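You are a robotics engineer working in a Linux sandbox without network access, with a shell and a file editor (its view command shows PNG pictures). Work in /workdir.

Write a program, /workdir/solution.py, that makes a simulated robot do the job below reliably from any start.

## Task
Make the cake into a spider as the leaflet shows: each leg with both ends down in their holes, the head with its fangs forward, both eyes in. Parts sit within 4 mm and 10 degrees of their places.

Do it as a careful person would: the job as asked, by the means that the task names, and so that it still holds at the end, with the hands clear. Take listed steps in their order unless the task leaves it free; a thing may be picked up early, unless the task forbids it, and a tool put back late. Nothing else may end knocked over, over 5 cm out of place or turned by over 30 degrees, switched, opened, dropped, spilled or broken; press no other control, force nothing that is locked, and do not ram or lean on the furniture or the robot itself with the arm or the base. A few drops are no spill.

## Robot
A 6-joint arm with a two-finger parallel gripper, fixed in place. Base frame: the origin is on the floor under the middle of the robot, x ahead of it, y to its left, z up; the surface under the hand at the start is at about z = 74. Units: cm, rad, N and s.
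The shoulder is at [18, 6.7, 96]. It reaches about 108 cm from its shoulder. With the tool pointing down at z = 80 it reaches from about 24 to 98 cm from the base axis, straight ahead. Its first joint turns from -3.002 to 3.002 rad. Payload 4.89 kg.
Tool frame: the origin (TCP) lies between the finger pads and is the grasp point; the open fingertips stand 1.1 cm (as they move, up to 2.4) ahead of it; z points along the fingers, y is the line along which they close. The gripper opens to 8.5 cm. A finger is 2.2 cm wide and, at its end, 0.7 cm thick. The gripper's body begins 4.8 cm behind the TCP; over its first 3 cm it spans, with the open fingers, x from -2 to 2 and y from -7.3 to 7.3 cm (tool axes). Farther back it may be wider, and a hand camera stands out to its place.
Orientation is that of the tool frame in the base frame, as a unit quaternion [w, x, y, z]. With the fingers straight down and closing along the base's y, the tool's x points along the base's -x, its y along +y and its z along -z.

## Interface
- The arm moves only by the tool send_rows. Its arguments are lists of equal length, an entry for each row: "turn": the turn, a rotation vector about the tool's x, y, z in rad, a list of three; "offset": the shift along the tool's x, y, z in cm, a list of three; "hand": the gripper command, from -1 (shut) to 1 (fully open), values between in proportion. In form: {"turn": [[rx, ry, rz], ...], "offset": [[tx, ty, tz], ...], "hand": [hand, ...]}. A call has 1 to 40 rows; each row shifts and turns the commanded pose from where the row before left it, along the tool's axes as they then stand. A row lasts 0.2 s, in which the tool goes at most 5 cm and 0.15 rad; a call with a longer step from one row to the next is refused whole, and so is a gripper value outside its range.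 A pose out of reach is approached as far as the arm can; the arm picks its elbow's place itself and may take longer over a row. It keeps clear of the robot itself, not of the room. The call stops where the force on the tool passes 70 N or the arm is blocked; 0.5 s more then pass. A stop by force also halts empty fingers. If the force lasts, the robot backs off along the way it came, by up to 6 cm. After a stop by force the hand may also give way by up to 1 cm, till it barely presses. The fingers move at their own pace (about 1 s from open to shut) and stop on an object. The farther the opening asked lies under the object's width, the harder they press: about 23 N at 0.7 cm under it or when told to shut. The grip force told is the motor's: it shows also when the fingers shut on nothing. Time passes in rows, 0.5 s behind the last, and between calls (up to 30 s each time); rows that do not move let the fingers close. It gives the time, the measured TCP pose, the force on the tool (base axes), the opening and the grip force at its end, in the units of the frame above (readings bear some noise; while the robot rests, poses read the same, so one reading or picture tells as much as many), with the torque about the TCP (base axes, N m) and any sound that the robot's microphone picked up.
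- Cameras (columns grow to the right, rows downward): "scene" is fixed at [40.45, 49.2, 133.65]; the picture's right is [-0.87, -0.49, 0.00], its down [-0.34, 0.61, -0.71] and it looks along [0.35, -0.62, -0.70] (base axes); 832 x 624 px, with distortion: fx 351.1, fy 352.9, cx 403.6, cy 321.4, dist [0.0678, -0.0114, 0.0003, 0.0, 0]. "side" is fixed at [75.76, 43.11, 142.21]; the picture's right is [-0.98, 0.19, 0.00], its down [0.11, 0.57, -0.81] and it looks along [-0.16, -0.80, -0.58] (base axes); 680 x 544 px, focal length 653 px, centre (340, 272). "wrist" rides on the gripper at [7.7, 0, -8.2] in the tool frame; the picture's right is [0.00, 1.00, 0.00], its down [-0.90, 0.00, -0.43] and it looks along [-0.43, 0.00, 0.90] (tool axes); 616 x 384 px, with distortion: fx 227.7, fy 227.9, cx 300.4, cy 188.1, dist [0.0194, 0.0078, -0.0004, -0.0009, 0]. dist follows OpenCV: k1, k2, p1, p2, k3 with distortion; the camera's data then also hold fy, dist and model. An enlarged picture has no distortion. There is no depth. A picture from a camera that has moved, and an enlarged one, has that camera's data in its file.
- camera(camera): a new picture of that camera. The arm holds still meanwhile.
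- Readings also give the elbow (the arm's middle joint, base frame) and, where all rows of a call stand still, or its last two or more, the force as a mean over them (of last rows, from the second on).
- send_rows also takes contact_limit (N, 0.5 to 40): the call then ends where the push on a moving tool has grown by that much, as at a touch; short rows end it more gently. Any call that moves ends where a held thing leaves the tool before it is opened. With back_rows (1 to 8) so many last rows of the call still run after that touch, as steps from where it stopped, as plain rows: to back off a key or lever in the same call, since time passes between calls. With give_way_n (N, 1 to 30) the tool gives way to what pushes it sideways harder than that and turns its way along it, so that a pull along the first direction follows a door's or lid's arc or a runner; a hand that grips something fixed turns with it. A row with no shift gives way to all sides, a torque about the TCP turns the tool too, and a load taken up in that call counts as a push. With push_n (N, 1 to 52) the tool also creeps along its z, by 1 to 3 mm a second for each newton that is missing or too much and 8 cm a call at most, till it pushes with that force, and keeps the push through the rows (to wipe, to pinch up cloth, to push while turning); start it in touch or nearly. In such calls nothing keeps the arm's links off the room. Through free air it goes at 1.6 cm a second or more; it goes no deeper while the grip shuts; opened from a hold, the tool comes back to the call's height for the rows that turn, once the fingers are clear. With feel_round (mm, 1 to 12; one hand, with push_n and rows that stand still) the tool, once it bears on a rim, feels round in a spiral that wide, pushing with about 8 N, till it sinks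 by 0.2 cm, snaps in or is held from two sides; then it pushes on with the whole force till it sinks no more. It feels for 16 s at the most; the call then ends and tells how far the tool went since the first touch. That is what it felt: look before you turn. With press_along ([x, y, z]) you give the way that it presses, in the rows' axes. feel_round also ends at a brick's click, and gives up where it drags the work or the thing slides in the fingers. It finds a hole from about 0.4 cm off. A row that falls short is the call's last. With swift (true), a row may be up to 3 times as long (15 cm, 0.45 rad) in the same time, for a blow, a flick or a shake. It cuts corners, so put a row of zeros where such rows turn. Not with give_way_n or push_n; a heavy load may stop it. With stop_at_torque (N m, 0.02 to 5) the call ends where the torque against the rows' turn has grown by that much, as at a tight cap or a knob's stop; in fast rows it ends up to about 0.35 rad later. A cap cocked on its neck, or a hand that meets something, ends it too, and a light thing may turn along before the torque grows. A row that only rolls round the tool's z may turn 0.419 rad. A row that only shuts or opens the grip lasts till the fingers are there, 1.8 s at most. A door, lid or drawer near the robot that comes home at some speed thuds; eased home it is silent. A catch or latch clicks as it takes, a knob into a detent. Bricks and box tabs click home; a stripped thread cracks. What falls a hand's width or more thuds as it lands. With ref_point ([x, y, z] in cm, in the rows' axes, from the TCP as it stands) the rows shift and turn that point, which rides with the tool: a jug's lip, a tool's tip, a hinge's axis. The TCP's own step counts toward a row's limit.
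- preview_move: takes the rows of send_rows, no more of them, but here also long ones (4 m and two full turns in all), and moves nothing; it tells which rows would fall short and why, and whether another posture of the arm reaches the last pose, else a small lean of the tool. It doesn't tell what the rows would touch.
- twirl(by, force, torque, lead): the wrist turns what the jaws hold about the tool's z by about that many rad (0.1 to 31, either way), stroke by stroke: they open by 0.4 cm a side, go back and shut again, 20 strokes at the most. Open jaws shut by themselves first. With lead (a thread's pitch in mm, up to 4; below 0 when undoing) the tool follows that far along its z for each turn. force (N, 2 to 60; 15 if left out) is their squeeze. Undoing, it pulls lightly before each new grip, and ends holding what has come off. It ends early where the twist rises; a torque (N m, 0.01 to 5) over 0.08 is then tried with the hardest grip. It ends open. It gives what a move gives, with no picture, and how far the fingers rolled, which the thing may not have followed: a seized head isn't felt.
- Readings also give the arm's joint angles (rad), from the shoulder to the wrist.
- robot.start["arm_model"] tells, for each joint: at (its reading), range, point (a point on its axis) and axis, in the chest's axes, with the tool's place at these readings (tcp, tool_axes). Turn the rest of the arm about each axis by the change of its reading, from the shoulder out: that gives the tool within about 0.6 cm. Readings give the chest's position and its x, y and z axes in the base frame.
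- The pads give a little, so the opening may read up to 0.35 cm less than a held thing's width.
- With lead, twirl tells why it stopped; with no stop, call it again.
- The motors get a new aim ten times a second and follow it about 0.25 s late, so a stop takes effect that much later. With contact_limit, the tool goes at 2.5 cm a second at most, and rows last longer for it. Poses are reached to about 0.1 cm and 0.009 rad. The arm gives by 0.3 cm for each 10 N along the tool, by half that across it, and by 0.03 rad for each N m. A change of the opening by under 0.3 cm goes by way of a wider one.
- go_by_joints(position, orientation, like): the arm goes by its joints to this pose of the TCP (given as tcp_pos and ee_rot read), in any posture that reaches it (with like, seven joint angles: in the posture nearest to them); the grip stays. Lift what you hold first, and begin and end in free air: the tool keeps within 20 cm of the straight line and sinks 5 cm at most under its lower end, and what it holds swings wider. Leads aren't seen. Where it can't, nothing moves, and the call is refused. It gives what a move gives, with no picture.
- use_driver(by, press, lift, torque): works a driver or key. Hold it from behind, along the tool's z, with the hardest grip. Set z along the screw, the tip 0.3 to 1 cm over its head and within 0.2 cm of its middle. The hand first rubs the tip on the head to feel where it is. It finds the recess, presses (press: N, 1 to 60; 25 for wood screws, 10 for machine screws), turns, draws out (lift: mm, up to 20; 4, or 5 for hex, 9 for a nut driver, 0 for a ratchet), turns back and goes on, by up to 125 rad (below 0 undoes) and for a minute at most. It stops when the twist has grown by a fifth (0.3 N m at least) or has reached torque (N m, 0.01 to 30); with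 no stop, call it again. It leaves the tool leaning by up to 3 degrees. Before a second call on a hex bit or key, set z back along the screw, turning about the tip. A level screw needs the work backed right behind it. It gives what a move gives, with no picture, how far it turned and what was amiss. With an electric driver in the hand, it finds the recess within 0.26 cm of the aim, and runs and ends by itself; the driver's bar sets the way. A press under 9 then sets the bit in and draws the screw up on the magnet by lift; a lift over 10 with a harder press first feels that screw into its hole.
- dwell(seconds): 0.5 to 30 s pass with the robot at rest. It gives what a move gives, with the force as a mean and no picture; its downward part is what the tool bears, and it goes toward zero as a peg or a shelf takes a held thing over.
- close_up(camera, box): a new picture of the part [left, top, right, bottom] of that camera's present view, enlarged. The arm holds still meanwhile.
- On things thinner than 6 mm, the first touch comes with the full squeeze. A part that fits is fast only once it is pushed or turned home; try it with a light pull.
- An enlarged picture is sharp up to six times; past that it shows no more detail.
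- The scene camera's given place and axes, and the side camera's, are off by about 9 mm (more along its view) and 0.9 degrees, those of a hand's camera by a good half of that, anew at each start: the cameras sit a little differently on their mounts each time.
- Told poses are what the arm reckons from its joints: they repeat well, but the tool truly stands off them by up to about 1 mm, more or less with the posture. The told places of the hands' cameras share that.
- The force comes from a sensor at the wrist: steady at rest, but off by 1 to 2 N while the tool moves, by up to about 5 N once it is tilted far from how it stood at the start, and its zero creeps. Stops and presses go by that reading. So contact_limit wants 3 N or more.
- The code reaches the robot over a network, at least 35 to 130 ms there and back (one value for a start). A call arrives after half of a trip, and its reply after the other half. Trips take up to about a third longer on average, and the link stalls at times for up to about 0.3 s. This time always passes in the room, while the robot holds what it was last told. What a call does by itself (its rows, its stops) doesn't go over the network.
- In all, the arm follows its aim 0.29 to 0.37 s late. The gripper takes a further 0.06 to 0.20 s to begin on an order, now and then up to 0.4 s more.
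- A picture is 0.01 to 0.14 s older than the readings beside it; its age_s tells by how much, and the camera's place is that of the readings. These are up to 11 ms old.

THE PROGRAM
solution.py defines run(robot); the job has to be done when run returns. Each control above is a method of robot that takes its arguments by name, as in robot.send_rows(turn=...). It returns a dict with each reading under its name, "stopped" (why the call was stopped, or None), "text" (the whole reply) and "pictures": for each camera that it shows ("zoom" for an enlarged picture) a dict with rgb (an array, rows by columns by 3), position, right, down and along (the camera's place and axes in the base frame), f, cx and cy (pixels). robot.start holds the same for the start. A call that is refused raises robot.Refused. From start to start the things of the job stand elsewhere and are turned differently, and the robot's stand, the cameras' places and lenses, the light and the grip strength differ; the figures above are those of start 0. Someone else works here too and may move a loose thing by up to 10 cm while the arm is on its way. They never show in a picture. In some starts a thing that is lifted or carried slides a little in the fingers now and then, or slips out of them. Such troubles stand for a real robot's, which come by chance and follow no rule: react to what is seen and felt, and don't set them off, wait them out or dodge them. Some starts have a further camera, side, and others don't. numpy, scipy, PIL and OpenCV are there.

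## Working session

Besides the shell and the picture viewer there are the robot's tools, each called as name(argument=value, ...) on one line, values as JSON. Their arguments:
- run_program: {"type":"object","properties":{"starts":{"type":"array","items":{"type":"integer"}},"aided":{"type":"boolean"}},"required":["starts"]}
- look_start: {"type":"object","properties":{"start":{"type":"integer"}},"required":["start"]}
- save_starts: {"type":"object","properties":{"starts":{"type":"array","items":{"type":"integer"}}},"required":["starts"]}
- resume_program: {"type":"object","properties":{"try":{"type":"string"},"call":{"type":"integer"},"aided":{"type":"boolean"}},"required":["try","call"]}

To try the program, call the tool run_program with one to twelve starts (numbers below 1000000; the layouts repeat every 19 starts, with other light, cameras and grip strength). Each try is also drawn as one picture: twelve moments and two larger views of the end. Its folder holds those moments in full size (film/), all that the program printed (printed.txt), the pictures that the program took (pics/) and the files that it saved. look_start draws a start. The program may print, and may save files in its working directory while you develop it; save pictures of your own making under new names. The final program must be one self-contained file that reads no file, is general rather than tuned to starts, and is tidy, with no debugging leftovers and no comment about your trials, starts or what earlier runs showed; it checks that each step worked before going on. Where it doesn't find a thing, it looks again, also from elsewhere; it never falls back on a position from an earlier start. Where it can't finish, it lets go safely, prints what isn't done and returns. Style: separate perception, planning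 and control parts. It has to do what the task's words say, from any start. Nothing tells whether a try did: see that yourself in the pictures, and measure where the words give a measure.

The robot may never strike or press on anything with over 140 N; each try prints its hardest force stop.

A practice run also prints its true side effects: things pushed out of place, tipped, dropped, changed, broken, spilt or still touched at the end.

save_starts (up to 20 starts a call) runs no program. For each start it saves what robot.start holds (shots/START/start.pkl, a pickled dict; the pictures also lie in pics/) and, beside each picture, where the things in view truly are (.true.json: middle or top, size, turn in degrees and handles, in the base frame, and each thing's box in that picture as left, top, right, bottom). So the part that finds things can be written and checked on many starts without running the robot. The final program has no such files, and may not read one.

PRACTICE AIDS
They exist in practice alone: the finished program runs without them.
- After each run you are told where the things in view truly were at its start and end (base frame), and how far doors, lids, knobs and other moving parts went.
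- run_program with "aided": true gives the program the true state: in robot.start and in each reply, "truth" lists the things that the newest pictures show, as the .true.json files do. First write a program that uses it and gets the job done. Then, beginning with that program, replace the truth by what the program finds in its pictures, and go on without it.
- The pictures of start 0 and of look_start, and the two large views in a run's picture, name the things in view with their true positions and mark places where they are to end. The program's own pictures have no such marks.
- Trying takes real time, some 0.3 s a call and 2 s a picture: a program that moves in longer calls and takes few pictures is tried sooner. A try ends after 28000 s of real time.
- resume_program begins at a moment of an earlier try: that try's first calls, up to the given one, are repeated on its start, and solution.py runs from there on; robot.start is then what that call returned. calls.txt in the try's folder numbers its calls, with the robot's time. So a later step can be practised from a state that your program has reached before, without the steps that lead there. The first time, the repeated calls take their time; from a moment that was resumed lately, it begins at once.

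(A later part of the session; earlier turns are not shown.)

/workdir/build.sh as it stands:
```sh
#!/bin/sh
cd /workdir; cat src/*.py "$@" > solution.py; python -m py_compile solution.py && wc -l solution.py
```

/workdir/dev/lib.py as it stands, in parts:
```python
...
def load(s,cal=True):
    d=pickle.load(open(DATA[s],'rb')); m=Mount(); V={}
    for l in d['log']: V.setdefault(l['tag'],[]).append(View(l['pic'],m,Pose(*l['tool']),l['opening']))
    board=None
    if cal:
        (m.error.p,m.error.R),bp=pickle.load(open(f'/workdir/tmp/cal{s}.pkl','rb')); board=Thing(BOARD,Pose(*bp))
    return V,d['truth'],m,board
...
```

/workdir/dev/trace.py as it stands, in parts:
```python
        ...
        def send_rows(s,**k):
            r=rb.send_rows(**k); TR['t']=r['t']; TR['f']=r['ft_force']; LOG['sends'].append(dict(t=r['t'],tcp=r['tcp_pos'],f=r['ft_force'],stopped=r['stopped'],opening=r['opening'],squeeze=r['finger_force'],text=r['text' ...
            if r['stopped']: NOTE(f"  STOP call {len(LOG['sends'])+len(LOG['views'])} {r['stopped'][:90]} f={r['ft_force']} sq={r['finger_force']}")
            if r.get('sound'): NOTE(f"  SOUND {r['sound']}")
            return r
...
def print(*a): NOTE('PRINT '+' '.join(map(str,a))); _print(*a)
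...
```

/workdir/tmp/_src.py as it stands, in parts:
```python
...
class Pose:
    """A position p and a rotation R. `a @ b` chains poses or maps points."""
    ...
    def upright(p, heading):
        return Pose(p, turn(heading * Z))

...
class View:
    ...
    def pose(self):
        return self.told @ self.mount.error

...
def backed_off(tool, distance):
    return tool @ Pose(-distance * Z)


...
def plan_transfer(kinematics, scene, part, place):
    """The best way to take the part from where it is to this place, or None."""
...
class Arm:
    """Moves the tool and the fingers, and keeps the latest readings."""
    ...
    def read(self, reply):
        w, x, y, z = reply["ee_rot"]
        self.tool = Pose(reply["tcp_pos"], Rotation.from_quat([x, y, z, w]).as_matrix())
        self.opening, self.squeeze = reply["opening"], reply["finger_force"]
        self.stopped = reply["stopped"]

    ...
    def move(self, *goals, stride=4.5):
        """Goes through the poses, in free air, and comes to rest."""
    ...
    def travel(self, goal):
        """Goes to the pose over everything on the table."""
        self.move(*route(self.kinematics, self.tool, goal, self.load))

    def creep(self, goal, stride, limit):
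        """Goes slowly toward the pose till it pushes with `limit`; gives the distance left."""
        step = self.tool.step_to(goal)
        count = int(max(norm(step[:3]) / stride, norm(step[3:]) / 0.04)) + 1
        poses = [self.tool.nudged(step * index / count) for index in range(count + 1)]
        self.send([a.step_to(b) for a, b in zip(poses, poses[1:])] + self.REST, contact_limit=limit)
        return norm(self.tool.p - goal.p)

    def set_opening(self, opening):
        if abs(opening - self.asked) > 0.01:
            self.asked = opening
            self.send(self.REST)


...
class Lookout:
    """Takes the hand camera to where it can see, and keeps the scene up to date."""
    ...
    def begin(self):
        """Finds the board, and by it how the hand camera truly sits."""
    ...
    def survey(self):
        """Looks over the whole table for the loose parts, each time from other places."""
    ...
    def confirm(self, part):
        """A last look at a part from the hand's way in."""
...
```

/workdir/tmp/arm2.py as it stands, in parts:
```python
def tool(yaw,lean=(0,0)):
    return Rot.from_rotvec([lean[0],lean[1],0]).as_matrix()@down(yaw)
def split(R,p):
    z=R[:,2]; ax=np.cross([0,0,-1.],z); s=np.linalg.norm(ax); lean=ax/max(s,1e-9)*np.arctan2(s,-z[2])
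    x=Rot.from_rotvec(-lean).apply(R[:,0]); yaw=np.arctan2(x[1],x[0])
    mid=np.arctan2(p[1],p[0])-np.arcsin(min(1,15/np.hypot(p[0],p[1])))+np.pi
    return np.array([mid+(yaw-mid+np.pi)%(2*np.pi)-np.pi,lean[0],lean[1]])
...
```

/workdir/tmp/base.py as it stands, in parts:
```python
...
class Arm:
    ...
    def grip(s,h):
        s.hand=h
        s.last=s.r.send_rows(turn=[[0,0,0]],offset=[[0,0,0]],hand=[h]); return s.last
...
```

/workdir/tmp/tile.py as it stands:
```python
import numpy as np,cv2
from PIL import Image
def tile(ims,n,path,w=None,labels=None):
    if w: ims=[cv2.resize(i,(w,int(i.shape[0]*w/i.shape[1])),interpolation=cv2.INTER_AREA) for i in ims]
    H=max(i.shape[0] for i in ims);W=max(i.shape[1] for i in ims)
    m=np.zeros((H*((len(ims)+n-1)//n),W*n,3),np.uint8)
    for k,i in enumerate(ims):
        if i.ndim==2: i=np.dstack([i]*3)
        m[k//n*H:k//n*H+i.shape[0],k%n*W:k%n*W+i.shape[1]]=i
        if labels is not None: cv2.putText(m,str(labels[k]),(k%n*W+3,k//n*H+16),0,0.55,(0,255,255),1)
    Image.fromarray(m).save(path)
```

```bash
cd /workdir; python - <<'E'
import pickle,glob
for f in sorted(glob.glob('runs/011_start*/grip.pkl')):
    o=pickle.load(open(f,'rb')); print(f)
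    last=None; s=''
    F=lambda a:f"{a[0]}/{a[1]}/{a[2]}{'!'*bool(a[3])}"
    for r in o['parts']:
        if len(r)<3: print(r); continue
        if r[0]!=last: s+=f'\n  {r[0]}: '+F(r[1])+' '; last=r[0]
        a,b,c=r[1:4]
        ev=a[3] or b[3] or c[3] or abs(a[0]-b[0])>.06 or abs(a[1]-b[1])>2 or a[2]>1.6
        s+= f"{b[1]:.1f}@{a[2]} " if not ev else f"[{F(a)} {F(b)} {F(c)}] "
    print(s)
E
python - <<'E'
import pickle,glob
o=pickle.load(open('/workdir/runs/011_start1/grip.pkl','rb'))
for r in o['air'][:24]: print(r)
E
```

```text
runs/011_start1/grip.pkl

  0.12: 1.6/0.6/11.0 [1.6/0.6/11.0 1.6/1.5/2.8 1.6/1.5/2.7] 2.4@1.2 1.3@1.4 1.3@1.2 0.9@1.3 1.6@1.4 0.2@1.1 0.5@1.2 2.4@1.2 0.5@1.4 
  0.18: 1.52/1.6/10.1 [1.52/1.6/10.1 1.52/1.3/2.8 1.52/0.8/2.7] [1.52/2.2/2.1 1.52/1.7/2.8 1.52/1.8/2.7] 1.1@1.2 [1.52/0.0/2.4! 1.52/0.2/2.7 1.52/0.0/2.8] 0.1@1.3 0.1@1.2 0.2@1.3 0.0@1.2 0.1@1.4 0.0@1.4 
  0.22: 1.52/2.0/9.9 [1.52/2.0/9.9 1.52/2.5/2.8 1.52/2.3/2.8] [0.88/0.0/2.1 1.4/0.0/0.7! 1.4/0.0/2.8] 0.2@1.4 0.0@1.4 0.0@1.3 0.0@1.4 0.1@1.3 0.0@1.2 0.0@1.3 0.0@1.4 
  0.26: 1.52/1.9/10.3 [1.52/1.9/10.3 1.52/2.1/2.8 1.52/2.2/2.7] 2.5@1.2 [1.4/0.1/2.0! 1.4/0.0/2.8 1.4/0.0/2.7] 0.0@1.4 0.0@1.1 0.0@1.2 0.1@1.3 0.1@1.4 0.0@1.4 0.1@1.4 
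  0.3: 1.48/3.1/13.1 [1.48/3.1/13.1 1.48/2.6/2.8 1.48/2.4/2.8] [1.4/0.7/2.0! 1.4/0.7/2.7 1.4/0.2/2.8] 1.1@1.3 1.0@1.2 0.1@1.3 0.2@1.4 0.7@1.6 0.2@1.3 0.7@1.2 0.4@1.3 
  0.34: 1.45/3.5/9.9 [1.45/3.5/9.9 1.45/3.1/2.8 1.45/3.1/2.8] 2.7@1.4 2.9@1.2 3.0@1.4 3.2@1.3 3.1@1.4 3.3@1.4 3.3@1.3 3.6@1.4 2.6@1.1 
  0.4: 1.45/3.3/10.2 [1.45/3.3/10.2 1.45/3.0/2.7 1.45/3.9/2.8] 3.2@1.3 3.5@1.2 2.9@1.3 3.0@1.2 2.9@1.5 2.5@1.2 3.0@1.2 2.8@1.3 3.5@1.2 
  0.46: 1.4/4.7/9.9 [1.4/4.7/9.9 1.4/4.3/3.0 1.4/4.5/2.7] 3.8@1.4 [1.35/2.9/2.2 1.32/2.9/2.7 1.32/3.3/2.8] 3.0@1.4 2.8@1.4 3.1@1.3 3.6@1.4 2.8@1.3 3.4@1.4 2.8@1.3 
runs/011_start2/grip.pkl

  0.12: 1.6/1.1/11.5 [1.6/1.1/11.5 1.6/1.1/2.8 1.6/0.3/2.7] [1.53/0.1/1.9! 1.53/0.0/2.8 1.53/0.1/2.7] 0.0@1.4 0.1@1.2 0.0@1.1 0.1@1.4 0.1@1.6 0.1@1.2 0.2@1.3 0.1@1.2 
  0.18: 1.53/1.2/10.0 [1.53/1.2/10.0 1.53/1.5/2.8 1.53/1.3/2.8] [1.55/2.7/2.2! 1.53/1.3/2.7 1.53/2.1/2.8] [1.6/1.8/2.0! 1.55/0.7/2.7 1.55/1.3/2.8] 1.5@1.3 [1.6/3.3/2.1! 1.55/1.4/2.8 1.55/1.1/2.7] [1.53/0.5/2.1! 1.53/0.1/2.8 1.53/0.1/2.8] 0.5@1.2 0.3@1.4 0.4@1.2 0.3@1.3 
  0.22: 1.48/3.2/10.4 [1.48/3.2/10.4 1.48/2.6/2.8 1.48/2.7/2.7] 1.5@1.4 2.6@1.2 2.1@1.1 [1.48/0.1/2.5! 1.48/0.1/2.8 1.48/0.1/2.7] 0.1@1.4 0.2@1.1 0.0@1.4 0.1@1.4 0.1@1.6 
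  0.26: 1.48/2.0/9.8 [1.48/2.0/9.8 1.48/2.2/2.7 1.48/2.0/2.8] 2.8@1.5 2.0@1.5 2.0@1.1 [1.48/0.1/1.9! 1.48/0.8/2.8 1.48/0.8/2.7] 1.4@1.2 1.0@1.2 [1.44/0.0/1.9! 1.44/0.1/2.8 1.44/0.1/2.7] 0.2@1.1 0.1@1.4 
  0.3: 1.48/1.8/12.8 [1.48/1.8/12.8 1.48/2.4/2.8 1.48/2.5/2.7] 3.0@1.4 3.4@1.2 [1.48/2.3/2.0 1.48/2.4/2.8 1.48/1.5/2.8] 2.3@1.2 2.6@1.4 2.6@1.2 2.6@1.5 [1.48/2.8/1.9 1.48/2.5/2.7 1.48/2.5/2.8] 2.2@1.1 
  0.34: 1.48/3.1/10.0 [1.48/3.1/10.0 1.48/3.0/2.8 1.48/2.4/2.8] 2.7@1.4 2.2@1.4 2.7@1.4 2.8@1.4 2.7@1.3 2.9@1.4 3.0@1.4 2.4@1.4 3.5@1.4 
  0.4: 1.44/3.2/11.1! [1.44/3.2/11.1! 1.44/2.6/2.8 1.44/2.6/2.8] 2.8@1.4 2.9@1.4 3.1@1.4 2.9@1.3 2.5@1.4 2.5@1.4 2.4@1.2 3.4@1.4 3.2@1.3 
  0.46: 1.4/4.0/10.2 [1.4/4.0/10.2 1.4/4.3/2.8 1.4/4.3/2.7] 3.9@1.4 4.6@1.4 4.1@1.4 [1.4/5.1/2.2 1.4/4.8/2.8 1.4/5.2/2.8] 4.3@1.4 [1.92/0.1/2.4 1.4/4.0/1.8! 1.36/3.6/2.7] 2.6@1.4 2.7@1.3 2.9@1.3 
runs/011_start6/grip.pkl

  0.12: 1.6/0.7/9.6 [1.6/0.7/9.6 1.6/0.6/2.6 1.6/0.6/2.7] 0.7@1.2 0.9@1.1 0.6@1.1 [1.52/0.1/1.9! 1.52/0.1/2.7 1.52/0.2/2.6] 0.0@1.0 0.0@1.1 0.0@1.3 0.1@1.4 0.0@1.3 
  0.18: 1.56/2.0/9.2 [1.56/2.0/9.2 1.56/1.5/2.7 1.56/1.6/2.6] [1.48/0.0/1.9! 1.48/0.3/2.7 1.48/0.3/2.7] 0.0@1.1 0.1@1.2 0.1@1.1 0.0@1.1 0.0@1.2 0.1@1.1 0.2@1.3 0.0@1.2 
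  0.22: 1.52/1.7/9.4 [1.52/1.7/9.4 1.52/1.9/2.6 1.52/2.3/2.7] 2.3@1.3 1.9@1.2 2.1@1.3 2.1@1.3 1.8@1.0 1.7@1.3 [1.44/0.1/2.0! 1.44/0.7/2.7 1.44/0.9/2.6] 0.7@1.0 0.0@1.3 
  0.26: 1.48/1.9/9.6 [1.48/1.9/9.6 1.48/2.5/2.7 1.48/2.2/2.6] 2.7@1.1 [2.77/0.0/2.0! 1.44/0.1/2.7 1.44/0.2/2.6] 1.0@1.1 0.4@1.3 0.4@1.2 0.2@1.1 0.9@1.3 0.8@1.2 0.4@1.1 
  0.3: 1.48/2.5/12.4 [1.48/2.5/12.4 1.48/2.5/2.7 1.48/2.8/2.7] 2.6@1.1 2.0@1.3 2.7@1.2 2.2@1.3 1.9@1.3 2.1@1.0 2.3@1.1 2.5@1.2 2.5@1.3 
  0.34: 1.48/2.2/9.5 [1.48/2.2/9.5 1.48/2.2/2.7 1.48/1.9/2.7] 2.4@1.3 2.7@1.3 2.2@1.2 2.2@1.3 2.1@1.2 2.5@1.2 2.2@1.3 2.7@1.2 3.2@1.3 
  0.4: 1.44/3.0/9.2 [1.44/3.0/9.2 1.44/3.6/2.7 1.44/3.5/2.7] 3.1@1.3 3.1@1.2 2.9@1.2 4.1@1.3 3.2@1.2 2.7@1.0 4.0@1.5 2.6@1.3 [1.41/4.4/1.8 1.41/3.9/2.7 1.41/4.2/2.6] 
  0.46: 1.41/4.4/10.0 [1.41/4.4/10.0 1.41/5.1/2.6 1.41/4.4/2.7] [1.41/4.8/1.8 1.41/4.8/2.7 1.41/4.7/2.6] [1.41/5.2/1.8 1.41/4.2/2.7 1.41/4.7/2.7] 3.5@1.3 3.7@1.2 [1.41/4.5/1.8 1.41/5.0/2.7 1.41/4.7/2.7] 3.5@1.3 4.3@1.3 4.3@1.2 4.9@1.6 
runs/011_start8/grip.pkl

  0.12: 1.6/1.2/9.9 [1.6/1.2/9.9 1.6/0.9/2.6 1.6/0.3/2.7] [1.56/0.2/2.1! 1.56/0.1/2.6 1.56/0.0/2.7] 0.0@1.1 0.1@1.3 0.0@1.1 0.0@1.3 0.2@1.0 0.2@1.2 0.0@1.2 0.1@1.2 
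  0.18: 1.56/1.7/9.6 [1.56/1.7/9.6 1.56/1.4/2.6 1.56/0.5/2.7] [1.33/17.5/1.1 1.48/0.0/0.8! 1.48/0.4/2.7] 0.4@1.1 0.1@1.3 0.1@1.1 0.0@1.0 0.1@1.2 0.0@1.2 0.0@1.2 0.0@1.2 
  0.22: 1.51/1.5/9.8 [1.51/1.5/9.8 1.51/1.6/2.6 1.51/1.5/2.7] 1.4@1.3 2.1@1.5 1.5@1.1 1.7@1.3 2.4@1.5 1.7@1.0 1.8@1.2 2.1@1.4 1.3@1.2 
  0.26: 1.51/1.8/9.3 [1.51/1.8/9.3 1.51/1.7/2.6 1.51/2.1/2.7] 1.9@1.1 1.9@1.1 1.7@1.1 2.4@1.1 2.1@1.2 [1.48/2.3/2.0! 1.45/1.5/2.6 1.45/1.1/2.7] [1.51/3.1/1.9! 1.45/1.2/2.7 1.45/1.0/2.7] [1.45/1.4/1.9 1.45/1.5/2.7 1.45/0.8/2.6] [1.48/1.4/2.3! 1.45/0.7/2.6 1.45/0.8/2.7] 
  0.3: 1.48/2.3/13.1 [1.48/2.3/13.1 1.48/2.2/2.7 1.48/2.5/2.6] 2.1@1.2 1.9@1.2 2.0@1.2 2.2@1.3 2.5@1.3 2.6@1.1 1.9@1.1 2.8@1.1 2.4@1.2 
  0.34: 1.48/2.5/10.4 [1.48/2.5/10.4 1.48/2.3/2.7 1.48/2.4/2.6] 2.9@1.2 1.8@1.2 2.2@1.2 2.4@1.2 2.6@1.3 2.0@1.1 2.6@1.1 2.7@1.3 2.1@1.1 
  0.4: 1.45/3.5/10.2 [1.45/3.5/10.2 1.45/3.1/2.6 1.45/3.6/2.7] 2.7@1.3 [1.45/4.2/1.8 1.45/3.6/2.7 1.45/3.7/2.6] 3.7@1.2 3.0@1.2 3.6@1.3 3.2@1.3 4.2@1.1 3.3@1.3 2.2@1.1 
  0.46: 1.45/3.3/10.3 [1.45/3.3/10.3 1.45/3.7/2.7 1.45/3.7/2.6] 4.2@1.2 [1.39/4.6/1.8 1.39/4.8/2.6 1.39/4.9/2.7] 3.8@1.3 4.3@1.3 [1.39/4.8/1.9 1.39/4.1/2.6 1.39/4.7/2.6] 3.2@1.1 3.9@1.2 [1.39/4.4/1.8 1.39/4.6/2.7 1.39/3.9/2.6] 3.2@1.2 
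(0.35, (3.4, 0.0, 53.5, ''), (3.0, 0.1, 1.1, ''), (3.0, 0.0, 1.0, ''), (3.0, 0.1, 1.0, ''))
(0.5, (3.52, 0.0, 1.3, ''), (3.0, 0.0, 1.2, ''), (3.0, 0.0, 1.0, ''), (3.0, 0.0, 0.9, ''))
(0.7, (3.73, 0.1, 1.4, ''), (3.0, 0.0, 1.8, ''), (3.0, 0.0, 1.0, ''), (3.0, 0.1, 1.0, ''))
(1.0, (4.0, 0.1, 1.5, ''), (3.0, 0.1, 1.4, ''), (3.0, 0.0, 0.9, ''), (3.0, 0.1, 1.0, ''))
(0.35, (3.33, 0.2, 1.2, ''), (3.0, 0.0, 1.6, ''), (3.0, 0.0, 1.0, ''), (3.0, 0.1, 1.0, ''))
(0.5, (3.52, 0.1, 1.4, ''), (3.0, 0.0, 1.2, ''), (3.0, 0.1, 1.2, ''), (3.0, 0.0, 0.9, ''))
(0.7, (3.73, 0.0, 1.4, ''), (3.0, 0.0, 1.2, ''), (3.0, 0.1, 0.9, ''), (3.0, 0.2, 1.0, ''))
(1.0, (4.0, 0.1, 1.6, ''), (3.0, 0.0, 1.1, ''), (3.0, 0.0, 1.0, ''), (3.0, 0.0, 1.0, ''))
(0.35, (3.33, 0.0, 1.1, ''), (3.0, 0.0, 1.7, ''), (3.0, 0.1, 0.9, ''), (3.0, 0.0, 1.0, ''))
(0.5, (3.52, 0.0, 1.4, ''), (3.0, 0.0, 1.1, ''), (3.0, 0.0, 1.0, ''), (3.0, 0.0, 0.9, ''))
(0.7, (3.73, 0.1, 1.4, ''), (3.0, 0.1, 1.2, ''), (3.0, 0.1, 0.9, ''), (3.0, 0.0, 1.0, ''))
(1.0, (4.0, 0.1, 1.4, ''), (3.0, 0.1, 1.3, ''), (3.0, 0.0, 1.0, ''), (3.0, 0.0, 1.0, ''))
(0.35, (3.33, 0.0, 1.1, ''), (3.0, 0.1, 1.7, ''), (3.0, 0.0, 0.9, ''), (3.0, 0.1, 1.0, ''))
(0.5, (3.52, 0.1, 1.4, ''), (3.0, 0.1, 1.5, ''), (3.0, 0.2, 1.0, ''), (3.0, 0.0, 1.0, ''))
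(0.7, (3.73, 0.0, 1.3, ''), (3.0, 0.1, 1.2, ''), (3.0, 0.1, 0.9, ''), (3.0, 0.0, 1.0, ''))
(1.0, (4.0, 0.0, 1.4, ''), (3.0, 0.1, 1.3, ''), (3.0, 0.0, 1.0, ''), (3.0, 0.0, 1.0, ''))
(0.35, (3.33, 0.1, 1.1, ''), (3.0, 0.1, 1.7, ''), (3.0, 0.1, 1.0, ''), (3.0, 0.1, 1.1, ''))
(0.5, (3.52, 0.0, 1.3, ''), (3.0, 0.1, 1.2, ''), (3.0, 0.0, 1.0, ''), (3.0, 0.1, 0.9, ''))
(0.7, (3.73, 0.0, 1.4, ''), (3.0, 0.1, 1.1, ''), (3.0, 0.0, 1.0, ''), (3.0, 0.1, 1.0, ''))
(1.0, (4.0, 0.0, 1.5, ''), (3.0, 0.1, 1.2, ''), (3.0, 0.2, 1.0, ''), (3.0, 0.1, 0.9, ''))
(0.35, (3.33, 0.0, 1.2, ''), (3.0, 0.0, 1.6, ''), (3.0, 0.1, 1.0, ''), (3.0, 0.2, 1.0, ''))
(0.5, (3.52, 0.0, 1.3, ''), (2.95, 0.1, 2.1, ''), (2.95, 0.1, 0.9, ''), (2.95, 0.0, 1.0, ''))
(0.7, (3.67, 0.1, 1.4, ''), (2.95, 0.1, 1.2, ''), (2.95, 0.0, 0.9, ''), (2.95, 0.0, 1.0, ''))
(1.0, (3.95, 0.1, 1.4, ''), (2.95, 0.0, 1.1, ''), (2.95, 0.0, 1.0, ''), (2.95, 0.1, 0.9, ''))
```

```bash
cd /workdir; head -c 900 runs/012_start2/grip.txt; echo; tail -12 runs/012_start2/calls.txt | cut -c1-200; python - <<'E'
import pickle,glob,numpy as np
for f in sorted(glob.glob('runs/013_start*/grip.pkl')):
    o=pickle.load(open(f,'rb'))
    base=np.mean([r[6][2] for r in o if not r[6][3] and r[6][2]<1.5])
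    n=[r[5][2] for r in o if r[3]==1 and r[4]==0 and r[5][2]<1.7]
    ev=np.mean([bool(r[5][3] or r[6][3] or abs(r[5][0]-r[6][0])>.06 or abs(r[5][1]-r[6][1])>2) for r in o])
    F=np.mean([r[6][1] for r in o if 'leg' in r[1] and r[6][1]>1.5 and r[2]==.36])
    print(f,'2row %.2f'%base,'grip %.2f'%np.mean(n),'ev %.2f'%ev,'F %.1f'%F)
E
cat dev/lib.py
```

```text
5.2->1.48: 2.30:1.53/0.1! -64.20:None/None -64.20:None/None -64.20:None/None -64.20:None/None -64.20:None/None -64.20:None/None 4.00:1.53/0.0 5.00:1.53/0.1
5.2->1.48: 1.60:1.53/0.1 -72.10:None/None -72.10:None/None -72.10:None/None -72.10:None/None -72.10:None/None -72.10:None/None 3.20:1.53/0.2 4.10:1.53/0.1
5.2->1.48: 1.60:1.53/0.0 -78.80:None/None -78.80:None/None -78.80:None/None -78.80:None/None -78.80:None/None -78.80:None/None 3.20:1.53/0.1 4.20:1.53/0.0
5.2->1.48: 1.50:1.53/0.1 -85.50:None/None -85.50:None/None -85.50:None/None -85.50:None/None -85.50:None/None -85.50:None/None 3.20:1.53/0.1 4.20:1.53/0.1
5.2->1.3: 1.50:1.48/3.2 -102.20:None/None -102.20:None/None -102.20:None/None -102.20:None/None -102.20:None/None -102.20:None/None 3.10:1.48/2.8 4.10:1.48/2.6
5.2->1.3: 1.50:1.48/2.6 -109.10:None/None -109.10:None/None -109.10:None/None -109.10:None/None -109.10:None/None -109.
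316 270.4 s send_rows
317 271.6 s send_rows
318 271.7 s camera
319 271.8 s camera
320 271.9 s camera
321 272.0 s camera
322 272.1 s camera
323 272.2 s camera
324 273.2 s send_rows
325 274.1 s send_rows
326 275.3 s send_rows
327 276.9 s send_rows
runs/013_start1/grip.pkl 2row 1.15 grip 1.34 ev 0.11 F 2.9
runs/013_start10/grip.pkl 2row 1.09 grip 1.24 ev 0.06 F 2.4
runs/013_start13/grip.pkl 2row 1.05 grip 1.20 ev 0.11 F 3.1
runs/013_start14/grip.pkl 2row 1.14 grip 1.27 ev 0.11 F 3.5
runs/013_start2/grip.pkl 2row 1.16 grip 1.38 ev 0.16 F 3.0
runs/013_start5/grip.pkl 2row 1.12 grip 1.38 ev 0.39 F 3.4
runs/013_start6/grip.pkl 2row 1.06 grip 1.23 ev 0.15 F 2.8
runs/013_start9/grip.pkl 2row 1.10 grip 1.30 ev 0.36 F 3.2
import sys,glob,pickle,json,time,os
sys.path.insert(0,'/workdir/tmp')
from tile import tile
def load_src(names=None):
    return ''.join(open(f).read() for f in sorted(glob.glob('/workdir/src/*.py')))
exec(compile(load_src(),'/workdir/tmp/_src.py','exec'))
open('/workdir/tmp/_src.py','w').write(load_src())
np.set_printoptions(suppress=True,linewidth=200,precision=3)
def tool_of(r):
    q=r['ee_rot']; return Pose(r['tcp_pos'],Rotation.from_quat([*q[1:],q[0]]).as_matrix())
def truths(s):
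    out=[]
    for f in sorted(glob.glob(f'/workdir/shots/{s}/pics/*.true.json')):
        d=json.load(open(f)); d=d if isinstance(d,list) else d.get('things',d)
        for t in d:
            if not any(o['name']==t['name'] and o['centre']==t['centre'] for o in out): out.append(t)
    return out
def draw(view,things,k=2,reach=.2,blockers=()):
    im=cv2.resize(view.rgb,None,fx=k,fy=k,interpolation=cv2.INTER_CUBIC)
    for t in things:
        P,N,o=measure_edges(t,view,reach,blockers)
        for q,d in zip(view.project(P),o):
            c=(255,0,0) if np.isnan(d) else (0,255,255) if abs(d)<.05+.6/view.scale(t.pose.p) else (255,0,255)
            cv2.circle(im,tuple(np.round(((q+.5)*k-.5)*8).astype(int)),10,c,-1,cv2.LINE_AA,3)
    return im
DATA={int(f.split('start')[1].split('/')[0]):f for f in glob.glob('/workdir/runs/00[78]_start*/data.pkl')}
def load(s,cal=True):
    d=pickle.load(open(DATA[s],'rb')); m=Mount(); V={}
    for l in d['log']: V.setdefault(l['tag'],[]).append(View(l['pic'],m,Pose(*l['tool']),l['opening']))
    board=None
    if cal:
        (m.error.p,m.error.R),bp=pickle.load(open(f'/workdir/tmp/cal{s}.pkl','rb')); board=Thing(BOARD,Pose(*bp))
    return V,d['truth'],m,board
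def dimfit(make,par,cases,reaches,free,blockers=lambda c:(),sd=.3):
    """cases: list of dict(pose,views,spread,mount_spread); make(par)->shape"""
    for reach in reaches:
        H=np.eye(len(free))/sd**2; g=np.zeros(len(free)); res=[]
        for c in cases:
            th=Thing(make(par),c['pose']); c['q']=fit(th,c['views'],c['spread'],[reach],blockers(c),c.get('ms')); c['pose']=th.pose
            A=[];B=[];D=[]
            for v in c['views']:
                eye=th.pose.inverse()@v.pose.p
                allp=lambda sh: th.pose@np.vstack([e.points for e in sh.edges(eye) if reach<=e.reach])
                P0=allp(th.shape); P,N,o=measure_edges(th,v,reach,blockers(c))
                if not len(P): continue
                idx=np.argmin(norm(P[:,None]-P0[None]),1); ok=~np.isnan(o)
                J=[]
                for k in free:
                    P1=allp(make({**par,k:par[k]+1e-4})); J.append(np.clip(((P1-P0)[idx]*N).sum(1)/1e-4,-20,20) if len(P1)==len(P0) else np.zeros(len(P)))
                A.append(np.array(J).T[ok]); B.append(np.hstack([leverage(th.pose,P,N),-leverage(v.pose,P,N)])[ok]); D.append(o[ok])
            A,B,D=np.vstack(A),np.vstack(B),np.concatenate(D); w=1/(1+(D/(reach*.3))**2)/.08**2
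            S=np.diag(np.concatenate([c['spread'],c.get('ms') or [1e-6]*6])**-2.)
            K=np.linalg.inv((B.T*w)@B+S); AB=(A.T*w)@B
            H+=(A.T*w)@A-AB@K@AB.T; g+=(A.T*w)@D-AB@K@((B.T*w)@D); res.append(np.median(abs(D)))
        st=np.linalg.solve(H,g); par={**par,**{k:par[k]+d for k,d in zip(free,st)}}
        print(reach,round(np.mean(res),4),np.round(np.mean([c['q'] for c in cases]),3))
    print({k:(round(float(par[k]),3),round(float(e),3)) for k,e in zip(free,np.sqrt(np.diag(np.linalg.inv(H))))})
    return par
def true_legs(T):
    out=[]
    for t in T:
        if 'chocolate leg' in t['name']:
            L=LONG_LEG if 'long' in t['name'] else SHORT_LEG; y=np.radians(t['yaw'])
            out.append(Thing(L,Pose.upright(np.array(t['centre'])*[1,1,0]+(-L.hip[0]-L.span/2)*bearing(y)+(80.2-L.hip[2])*Z,y)))
    return out
def wire(view,solids,im=None,k=2,col=(0,255,255)):
    if im is None: im=cv2.resize(view.rgb,None,fx=k,fy=k,interpolation=cv2.INTER_CUBIC)
    for s in solids:
        C=np.array(list(product((-1,1),repeat=3))); u=(view.project(s.pose@(C*(s.half+[s.radius,s.radius,0]+s.fillet)))+.5)*k
        for i,j in combinations(range(8),2):
            if (C[i]!=C[j]).sum()==1: cv2.line(im,tuple(np.int32(u[i]*8)),tuple(np.int32(u[j]*8)),col,1,cv2.LINE_AA,3)
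    return im
from PIL import Image
SHAPES={s.name:s for s in (BOARD,HEAD,EYE,STAND,SHORT_LEG,LONG_LEG)}
class Run:
    def __init__(s,name):
        s.dir=glob.glob(f'/workdir/runs/{name}')[0]; s.log=pickle.load(open(s.dir+'/log.pkl','rb')); s.files=sorted(glob.glob(s.dir+'/pics/*_zoom.png'),key=lambda f:int(os.path.basename(f).split('_')[0]))
        s.mount=Mount(); m=[f for f in s.log['fits'] if f['who']=='begin']; s.mount.error=Pose(*(m or s.log['fits'])[-1]['mount']); s.fits=s.log['fits']
    def view(s,i):
        d=s.log['views'][i]; v=View({**d['pic'],'rgb':np.array(Image.open(s.files[i]).convert('RGB'))},s.mount,Pose(*d['tool']),d['opening']); v.tool=Pose(*d['tool']); v.truth=d['truth']; v.opening=d['opening']; return v
    def thing(s,f,key='pose'): return Thing(SHAPES[f['shape']],Pose(*f[key]),f['squash'])
    def blockers(s,f): return [Solid(Pose(p,R),h,r,fl) for p,R,h,r,fl in f['blockers']]
    def show(s,i,k=1):
        v=s.view(i); im=cv2.resize(v.rgb,None,fx=k,fy=k,interpolation=cv2.INTER_CUBIC); base=im.copy()
        for f in s.fits:
            if i in f['views'] and f['who']!='spot_stand':
                d=draw(v,[s.thing(f)],k,f['reaches'][-1],s.blockers(f)); m=(d!=base).any(2); im[m]=d[m]
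        return im
    def sheet(s,idx,path='/workdir/tmp/a.png',n=3,k=1,marks=True,w=None):
        tile([s.show(i,k) if marks else s.view(i).rgb for i in idx],n,path,w=w,labels=idx)
```

```bash
cd /workdir; cat > dev/x_grip5.py <<'E'

def run(robot):
    import pickle
    arm=Arm(robot); lk=Lookout(robot,arm); sc=lk.begin(); lk.survey(); T=[0]; out=[]
    def rows(hands,offs=None):
        n=len(hands); r=robot.send_rows(offset=[[0,0,o] for o in offs or [0]*n],turn=[[0,0,0]]*n,hand=[2*h/8.52-1 for h in hands]); t0=T[0]; T[0]=r['t']; arm.read(r); arm.asked=hands[-1]
        return (r['opening'],r['finger_force'],round(r['t']-t0,1),r['stopped'][15:17] if r['stopped'] else '',r['ft_force'])
    parts=sorted([p for p in sc.loose if isinstance(p.shape,LegShape)],key=lambda p:p.pose.p[0])
    for i,part in enumerate(parts):
        try:
            hold=plan_transfer(arm.kinematics,sc,part,Pose.upright(sc.board.pose.p+8*Z,sc.board.pose.heading)).hold; W=hold.width
            arm.set_opening(W+1); arm.travel(backed_off(part.pose@hold.tool,6)); lk.confirm(part); g=part.pose@hold.tool
            arm.creep(backed_off(g,2),.5,4); arm.creep(g,.3,4)
            for k in range(4):
                f=(1,3)[(k+i)%2]
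                rows([W+f]); rows([W+f]*2,[-.5,0]); a=rows([W-.36],[.5]); pics=[]
                for j in range(13):
                    r=robot.camera(camera='wrist'); p=r['pictures']['wrist']; pics.append((p['rgb'][130:330,200:400].copy(),p.get('age_s')))
                d=robot.dwell(seconds=.5); b=(d['opening'],d['finger_force'],round(d['t']-T[0],1)); T[0]=d['t']
                c=rows([W-.36]*2)
                out.append((i,f,a,b,c,pics))
                if c[1]<1.5 or c[0]<1.38: break
            rows([W+1]); arm.move(backed_off(g,6))
        except (Trouble,AttributeError) as t: pass
    pickle.dump(out,open('grip.pkl','wb'))
E
./build.sh dev/x_grip5.py
```

```text
1437 solution.py
```

run_program(starts=[5,9], aided=true)

```text
start 5: the program ran to its end; ended at 234 s after 291 calls; force stops 0; side effects: sp leg0 broken; sp leg1 broken; sp leg3 broken; sp leg2 broken; sp leg6 broken; picture: runs/014_start5/film.png
truly, at the start (base frame, cm): long chocolate leg middle [78.2, -25.0, 80.2], turned 172.0 degrees; short chocolate leg middle [78.3, -29.9, 79.6], turned 172.0 degrees; long chocolate leg middle [76.8, -34.5, 80.2], turned 172.0 degrees; short chocolate leg middle [76.9, -39.4, 79.6], turned 172.0 degrees; long chocolate leg middle [42.9, -68.3, 80.2], turned 140.0 degrees; short chocolate leg middle [40.4, -72.5, 79.6], turned 140.0 degrees; long chocolate leg middle [36.7, -75.6, 80.2], turned 140.0 degrees; short chocolate leg middle [34.3, -79.8, 79.6], turned 140.0 degrees; chocolate spider head middle [16.9, -74.9, 75.9], turned -162.0 degrees; sugar eye middle [23.7, -87.5, 75.5], turned -117.0 degrees; sugar eye middle [35.5, -59.8, 75.5], turned -15.0 degrees; topper stand middle [26.2, -64.3, 75.1], turned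 -135.0 degrees
truly, at the end (base frame, cm): long chocolate leg middle [78.2, -25.0, 80.2], turned 172.0 degrees; short chocolate leg middle [78.3, -29.9, 79.6], turned 172.0 degrees; long chocolate leg middle [76.8, -34.5, 80.2], turned 172.0 degrees; short chocolate leg middle [76.9, -39.4, 79.6], turned 172.0 degrees; long chocolate leg middle [42.9, -68.3, 80.2], turned 140.0 degrees; short chocolate leg middle [40.4, -72.5, 79.6], turned 140.0 degrees; long chocolate leg middle [36.7, -75.7, 80.2], turned 140.0 degrees; short chocolate leg middle [34.3, -79.9, 79.6], turned 140.0 degrees; chocolate spider head middle [16.9, -74.9, 75.9], turned -162.0 degrees; sugar eye middle [23.7, -87.5, 75.5], turned -117.0 degrees; sugar eye middle [35.5, -59.8, 75.5], turned -15.0 degrees; drying block middle [76.7, -32.1, 77.1], turned -98.0 degrees; marker cap middle [81.9, -9.3, 74.5], turned 25.0 degrees; arm bone middle [96.2, -15.5, 78.4], turned 135.0 degrees; food pen middle [88.9, -2.5, 80.8], turned -45.0 degrees; arm bone middle [99.7, -12.0, 78.4], turned 135.0 degrees

start 9: the program ran to its end; ended at 360 s after 615 calls; force stops 0; side effects: sp leg6 broken; picture: runs/014_start9/film.png
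truly, at the start (base frame, cm): long chocolate leg middle [84.2, 6.8, 80.2], turned 144.0 degrees; short chocolate leg middle [82.0, 2.5, 79.6], turned 144.0 degrees; long chocolate leg middle [78.6, -0.9, 80.2], turned 144.0 degrees; short chocolate leg middle [76.4, -5.3, 79.6], turned 144.0 degrees; long chocolate leg middle [43.7, -42.9, 80.2], turned 138.0 degrees; short chocolate leg middle [41.1, -47.0, 79.6], turned 138.0 degrees; long chocolate leg middle [37.3, -50.0, 80.2], turned 138.0 degrees; short chocolate leg middle [34.6, -54.1, 79.6], turned 138.0 degrees; chocolate spider head middle [50.2, -57.9, 75.9], turned -173.0 degrees; sugar eye middle [33.9, -28.8, 75.5], turned 126.0 degrees; sugar eye middle [40.9, -60.7, 75.5], turned 25.0 degrees; cake board middle [61.0, -22.7, 78.4], turned -135.0 degrees; topper stand middle [33.2, -36.0, 75.1], turned -135.0 degrees; drying block middle [38.5, -47.9, 77.1], turned -132.0 degrees; leaflet middle [76.5, -40.9, 87.3], turned -137.0 degrees
truly, at the end (base frame, cm): long chocolate leg middle [84.2, 6.8, 80.2], turned 144.0 degrees; short chocolate leg middle [82.0, 2.5, 79.6], turned 144.0 degrees; long chocolate leg middle [78.6, -0.9, 80.2], turned 144.0 degrees; short chocolate leg middle [76.3, -5.3, 79.6], turned 144.0 degrees; long chocolate leg middle [43.7, -42.8, 80.2], turned 138.0 degrees; short chocolate leg middle [41.1, -47.0, 79.6], turned 138.0 degrees; long chocolate leg middle [37.3, -50.0, 80.2], turned 138.0 degrees; short chocolate leg middle [34.6, -54.1, 79.6], turned 138.0 degrees; chocolate spider head middle [50.2, -57.9, 75.9], turned -173.0 degrees; sugar eye middle [33.9, -28.8, 75.5], turned 126.0 degrees; sugar eye middle [40.9, -60.7, 75.5], turned 25.0 degrees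; drying block middle [79.6, 1.3, 77.1], turned -126.0 degrees; marker cap middle [88.9, 19.0, 74.5], turned 25.0 degrees; arm bone middle [103.2, 12.8, 78.4], turned 135.0 degrees; food pen middle [95.9, 25.8, 80.8], turned -45.0 degrees; pen stand middle [95.8, 25.8, 76.8], turned -135.0 degrees
```

```bash
cd /workdir; python - <<'E'
import pickle,glob,sys,numpy as np
sys.path.insert(0,'tmp')
from tile import tile
for f in sorted(glob.glob('runs/014_start*/grip.pkl')):
    o=pickle.load(open(f,'rb')); print(f)
    for n,(i,ff,a,b,c,p) in enumerate(o): print(n,i,ff,a[:4],np.round(a[4],1),b,c[:4])
o=pickle.load(open('runs/014_start5/grip.pkl','rb'))
tile([p[0] for p in o[0][5]],7,'tmp/a.png')
E
```

```text
runs/014_start5/grip.pkl
0 0 1 (1.43, 3.2, 1.5, '') [0.1 0.6 2.3] (1.43, 3.1, 3.0) (1.43, 2.5, 1.1, '')
1 0 3 (1.5, 2.7, 1.5, '') [0.2 0.7 0.4] (1.5, 2.6, 3.0) (1.5, 2.8, 1.1, '')
2 0 1 (1.6, 0.1, 1.7, '') [0.1 0.1 0.7] (1.33, 0.6, 3.0) (1.33, 0.2, 0.8, '1:')
3 1 3 (1.39, 5.9, 1.5, '') [0.1 0.6 0.9] (1.36, 0.9, 3.0) (1.36, 0.5, 0.8, '1:')
4 2 1 (1.5, 3.2, 1.5, '') [0.  0.7 1.9] (1.5, 2.8, 3.2) (1.5, 3.4, 1.1, '')
5 2 3 (1.5, 2.5, 1.5, '') [0.  0.7 0.5] (1.5, 3.3, 3.0) (1.5, 2.7, 1.3, '')
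6 2 1 (2.45, 0.1, 1.6, '') [0.3 0.9 0.6] (1.39, 1.4, 3.0) (1.39, 0.7, 1.1, '')
7 3 3 (1.43, 4.9, 1.5, '') [0.3 0.2 0.6] (1.36, 0.3, 3.0) (1.36, 0.8, 0.8, '1:')
8 4 1 (2.01, 0.1, 1.7, '') [0.1 0.8 0.3] (1.29, 0.0, 2.9) (1.29, 0.1, 0.8, '1:')
9 5 3 (0.99, 14.5, 1.5, '') [0.4 0.5 0.5] (1.29, 0.1, 3.0) (1.29, 0.1, 0.8, '1:')
10 6 1 (1.16, 23.7, 1.6, '') [-0.3  1.   4.6] (1.36, 0.4, 3.0) (1.36, 0.2, 0.8, '1:')
11 7 3 (1.39, 8.8, 1.6, '') [0.  1.1 0.4] (1.36, 0.1, 3.0) (1.36, 0.0, 0.8, '1:')
runs/014_start9/grip.pkl
0 0 1 (1.4, 5.2, 1.5, '') [-0.1 -0.7  5. ] (1.4, 4.1, 2.6) (1.4, 4.7, 1.1, '')
1 0 3 (1.01, 19.1, 1.5, '') [0.5 0.2 0.7] (1.3, 0.0, 2.5) (1.3, 0.6, 0.8, '1:')
2 1 3 (1.44, 2.9, 1.5, '') [-0.9 -0.3  1. ] (1.44, 2.8, 2.5) (1.44, 3.2, 1.1, '')
3 1 1 (1.48, 2.6, 1.5, '') [ 0.9 -1.5  3.1] (1.48, 3.0, 2.6) (1.48, 2.8, 1.1, '')
4 1 3 (1.48, 2.9, 1.5, '') [ 0.4 -0.1  1.5] (1.48, 3.2, 2.6) (1.48, 3.2, 1.1, '')
5 1 1 (1.48, 3.1, 1.5, '') [ 0.4 -0.6  3.3] (1.48, 2.7, 2.6) (1.48, 2.6, 1.1, '')
6 2 1 (1.48, 2.5, 1.5, '') [ 0.5 -0.3  2.9] (1.48, 3.1, 2.7) (1.48, 2.9, 1.1, '')
7 2 3 (1.48, 3.0, 1.4, '') [ 0.  -0.3  0.4] (1.48, 2.7, 2.6) (1.48, 3.3, 1.3, '')
8 2 1 (1.48, 2.7, 1.5, '') [-0.2 -0.6  0.8] (1.48, 3.1, 2.5) (1.48, 2.7, 1.1, '')
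9 2 3 (1.48, 2.9, 1.5, '') [0.4 0.1 0.1] (1.48, 2.6, 2.6) (1.48, 2.8, 1.1, '')
10 3 3 (1.48, 3.1, 1.5, '') [ 0.8 -0.2  1. ] (1.48, 2.9, 2.6) (1.48, 3.1, 1.2, '')
11 3 1 (1.44, 3.7, 0.9, '') [ 0.2 -0.3  3.5] (1.48, 2.6, 2.5) (1.48, 2.7, 1.2, '')
12 3 3 (1.48, 2.8, 1.5, '') [-0.5  0.7  2.1] (1.48, 2.6, 2.5) (1.48, 2.7, 1.1, '')
13 3 1 (1.48, 3.4, 1.5, '') [ 0.9 -1.   3.6] (1.48, 3.0, 2.6) (1.48, 3.3, 1.1, '')
14 4 1 (1.48, 2.7, 1.5, '') [-0.4 -0.1  0.8] (1.48, 3.2, 2.5) (1.48, 3.6, 1.1, '')
15 4 3 (1.48, 4.0, 0.9, '') [0.4 0.2 1.6] (1.48, 3.2, 2.5) (1.48, 3.2, 1.1, '')
16 4 1 (1.48, 2.7, 1.5, '') [ 1.  -0.3  3.3] (1.48, 2.7, 2.5) (1.48, 2.7, 1.1, '')
17 4 3 (1.48, 2.4, 1.5, '') [0.6 0.4 0.5] (1.48, 3.1, 2.5) (1.48, 3.0, 1.1, '')
18 5 3 (1.48, 3.1, 1.5, '') [-0.4 -0.1  0.8] (1.48, 3.0, 2.5) (1.48, 2.7, 1.1, '')
19 5 1 (1.48, 3.5, 1.5, '') [ 0.  -0.5  3.2] (1.48, 2.7, 2.5) (1.48, 2.8, 1.1, '')
20 5 3 (1.48, 3.1, 1.5, '') [0.1 0.  0.7] (1.48, 3.4, 2.5) (1.48, 2.6, 1.1, '')
21 5 1 (1.48, 2.9, 1.5, '') [0.3 0.2 3.5] (1.48, 3.3, 2.8) (1.48, 3.1, 1.1, '')
22 6 1 (1.48, 2.8, 1.4, '') [-0.6 -0.4  2.7] (1.48, 3.0, 2.6) (1.48, 2.8, 1.1, '')
23 6 3 (1.48, 4.0, 0.9, '') [0.4 0.7 2.2] (1.48, 2.9, 2.6) (1.48, 3.1, 1.1, '')
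24 6 1 (1.48, 2.8, 1.5, '') [ 0.8 -0.2  2.9] (1.48, 2.8, 2.6) (1.48, 2.3, 1.1, '')
25 6 3 (1.48, 3.1, 1.5, '') [-0.1  0.6  0.8] (1.48, 2.8, 2.5) (1.48, 3.0, 1.1, '')
26 7 3 (1.48, 3.1, 1.4, '') [1.1 0.2 1.4] (1.48, 2.8, 2.8) (1.48, 2.9, 1.1, '')
27 7 1 (1.48, 3.0, 1.5, '') [-0.2  0.8  2.6] (1.48, 2.8, 2.9) (1.48, 3.3, 1.0, '')
28 7 3 (1.48, 2.7, 1.4, '') [ 0.2 -0.5  0.8] (1.48, 3.1, 2.6) (1.48, 2.8, 1.1, '')
29 7 1 (1.48, 2.4, 1.5, '') [ 0.6 -0.9  3.2] (1.48, 3.1, 3.0) (1.48, 2.9, 1.1, '')
```

View /workdir/tmp/a.png

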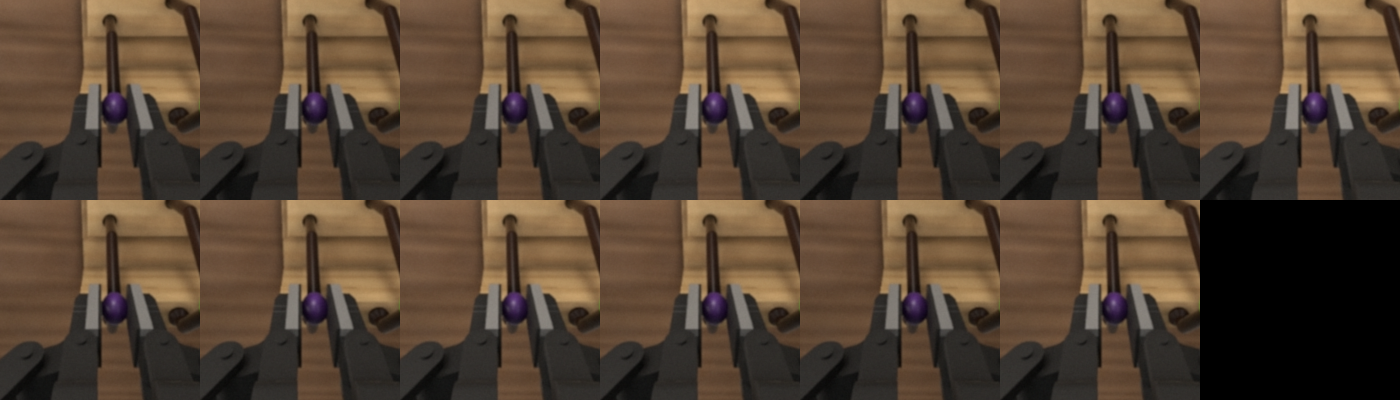

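```bash
cd /workdir; cat > dev/a_gap.py <<'E'
import pickle,glob,sys,numpy as np,cv2
def shift(ref,im,x0,x1,y0,y1):
    g=lambda a:cv2.cvtColor(a,cv2.COLOR_RGB2GRAY).astype(np.float32)
    t=g(ref)[y0:y1,x0:x1]; s=cv2.matchTemplate(g(im)[y0-4:y1+4,x0-22:x1+22],t,cv2.TM_SQDIFF); j,i=np.unravel_index(s.argmin(),s.shape); i=np.clip(i,1,s.shape[1]-2)
    a,b,c=s[j,i-1:i+2]; return i-22+.5*(a-c)/(a-2*b+c)
for f in sorted(glob.glob('runs/014_start*/grip.pkl')):
    o=pickle.load(open(f,'rb')); print(f)
    for n,(i,ff,a,b,c,p) in enumerate(o):
        ref=p[-1][0]; G=[b[0]+(shift(ref,q[0],131,160,118,150)-shift(ref,q[0],72,101,104,132))/21 for q in p]
        if np.ptp(G)>.04: print(n,ff,a[:3],' '.join('%.2f'%g for g in G),b)
E
python dev/a_gap.py
```

```text
runs/014_start5/grip.pkl
2 1 (1.6, 0.1, 1.7) 1.67 1.67 1.33 1.32 1.33 1.33 1.33 1.33 1.33 1.33 1.33 1.33 1.33 (1.33, 0.6, 3.0)
3 3 (1.39, 5.9, 1.5) 1.26 1.08 1.54 2.52 2.89 1.82 1.36 1.36 1.36 1.36 1.36 1.36 1.36 (1.36, 0.9, 3.0)
6 1 (2.45, 0.1, 1.6) 3.06 2.97 1.46 1.42 1.40 1.39 1.39 1.39 1.39 1.39 1.39 1.39 1.39 (1.39, 1.4, 3.0)
7 3 (1.43, 4.9, 1.5) 1.36 1.26 1.05 1.65 2.87 2.11 1.35 1.35 1.36 1.36 1.36 1.36 1.36 (1.36, 0.3, 3.0)
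8 1 (2.01, 0.1, 1.7) 2.94 3.02 2.69 1.45 1.29 1.28 1.28 1.28 1.29 1.30 1.29 1.29 1.29 (1.29, 0.0, 2.9)
9 3 (0.99, 14.5, 1.5) 0.99 1.64 1.64 1.38 1.29 1.29 1.29 1.29 1.28 1.28 1.28 1.28 1.29 (1.29, 0.1, 3.0)
10 1 (1.16, 23.7, 1.6) 1.18 2.40 2.91 2.41 1.35 1.36 1.36 1.36 1.36 1.36 1.36 1.36 1.36 (1.36, 0.4, 3.0)
11 3 (1.39, 8.8, 1.6) 1.25 1.00 1.01 2.56 2.65 1.36 1.36 1.36 1.36 1.36 1.36 1.36 1.36 (1.36, 0.1, 3.0)
runs/014_start9/grip.pkl
1 3 (1.01, 19.1, 1.5) 1.06 1.61 1.58 1.58 1.29 1.29 1.30 1.30 1.30 1.30 1.30 1.30 1.30 (1.3, 0.0, 2.5)
```

```bash
cd /workdir; cat > dev/x_grip6.py <<'E'

def run(robot):
    import pickle,random
    arm=Arm(robot); lk=Lookout(robot,arm); sc=lk.begin(); lk.survey(); T=[0]; out=[]; air=[]
    def rows(hands,offs=(),turns=(),**o):
        n=len(hands); offs=list(offs)+[0]*(n-len(offs)); turns=list(turns)+[0]*(n-len(turns))
        r=robot.send_rows(offset=[[x,0,0] for x in offs],turn=[[0,x,0] for x in turns],hand=[min(1,2*h/8.52-1) for h in hands],**o); t0=T[0]; T[0]=r['t']; arm.read(r); arm.asked=hands[-1]
        return (r['opening'],r['finger_force'],round(r['t']-t0,1),r['stopped'][15:17] if r['stopped'] else '')
    S=.5
    for s in (.5,.3,.21,.16,.11,.06):
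        rows([8.52]); a=rows([2]*6,[s,-s,s,-s,s,-s]); air.append((s,a))
        if a[2]<2.25: S=s
    for s in (.1,.06,.04,.02):
        rows([8.52]); air.append(('turn',s,rows([2]*6,(),[s,-s]*3)))
    m=lambda n:[S,-S]*(n//2)
    P=dict(deep=lambda W:rows([W-.56]),
      two1=lambda W:rows([W-.24,W-.56],m(2)),
      two2=lambda W:rows([W-.24]*2+[W-.56]*2,m(4)),
      twol=lambda W:rows([W-.04,W-.38],m(2)),
      over=lambda W:rows([W-.68,W-.36],m(2)),
      jit=lambda W:rows([W-.364,W-.356]*4,m(8)),
      jit3=lambda W:rows([W-.39,W-.33]*4,m(8)),
      jitw=lambda W:rows([W-.37,W-.35]*4),
      swift=lambda W:rows([W-.36]*8,m(2),swift=True),
      limit=lambda W:rows([W-.36]*8,m(2),contact_limit=10),
      wide=lambda W:(rows([8.52]*2),rows([W-.36]))[1],
      light=lambda W:rows([W-.07]),
      long=lambda W:rows([W-.36]*8,m(8)))
    rnd=random.Random(int(arm.tool.p[0]*1000)); bad={k:0 for k in P}; n={k:0 for k in P}
    parts=sorted([p for p in sc.loose if isinstance(p.shape,LegShape)],key=lambda p:p.pose.p[0])
    for i,part in enumerate(parts):
        try:
            hold=plan_transfer(arm.kinematics,sc,part,Pose.upright(sc.board.pose.p+8*Z,sc.board.pose.heading)).hold; W=hold.width
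            arm.set_opening(W+1); arm.travel(backed_off(part.pose@hold.tool,6)); lk.confirm(part); g=part.pose@hold.tool
            arm.creep(backed_off(g,2),.5,4); arm.creep(g,.3,4); known=True
            for k in range(14):
                live=[p for p in P if known or p not in('light','deep','over')]
                p=min(live,key=lambda p:n[p]+5*bad[p]+rnd.random())
                rows([W+1]*2); arm.move(g); rows([W+1]); a=P[p](W); b=rows([arm.asked]*6); c=rows([arm.asked]*2)
                F=(b[1]+c[1])/2; W2=c[0]+F/16.5; ev=bool(a[3] or b[3] or c[3]) or (known and W2<W-.09)
                out.append((i,round(W,2),known,p,a,b,c,round(W2,2),ev)); n[p]+=known; bad[p]+=ev and known
                if W2<W-.09 or not known: known=F>.9; W=W2 if known else c[0]-.03
                if W<1.0: break
            rows([2.66]); arm.move(backed_off(g,6))
        except (Trouble,AttributeError) as t: pass
    pickle.dump((air,out),open('grip.pkl','wb'))
E
cat > dev/a_grip6.py <<'E'
import pickle,glob,sys,collections
S=collections.defaultdict(lambda:collections.defaultdict(list))
for f in sorted(glob.glob(f'runs/{sys.argv[1]}_start*/grip.pkl')):
    air,o=pickle.load(open(f,'rb')); s=f.split('start')[1].split('/')[0]
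    if air and len(S)==0: print(air)
    for i,W,known,p,a,b,c,W2,ev in o:
        if known: S[p][s].append(f"{c[1]:.0f}" if not ev else f"[{W}>{W2} {a[0]}/{a[1]}/{a[2]}{'!'*bool(a[3] or b[3])}]")
for p in S: print(p,' | '.join(f's{s} '+''.join(l) for s,l in S[p].items()))
E
./build.sh dev/x_grip6.py
```

```text
1458 solution.py
```

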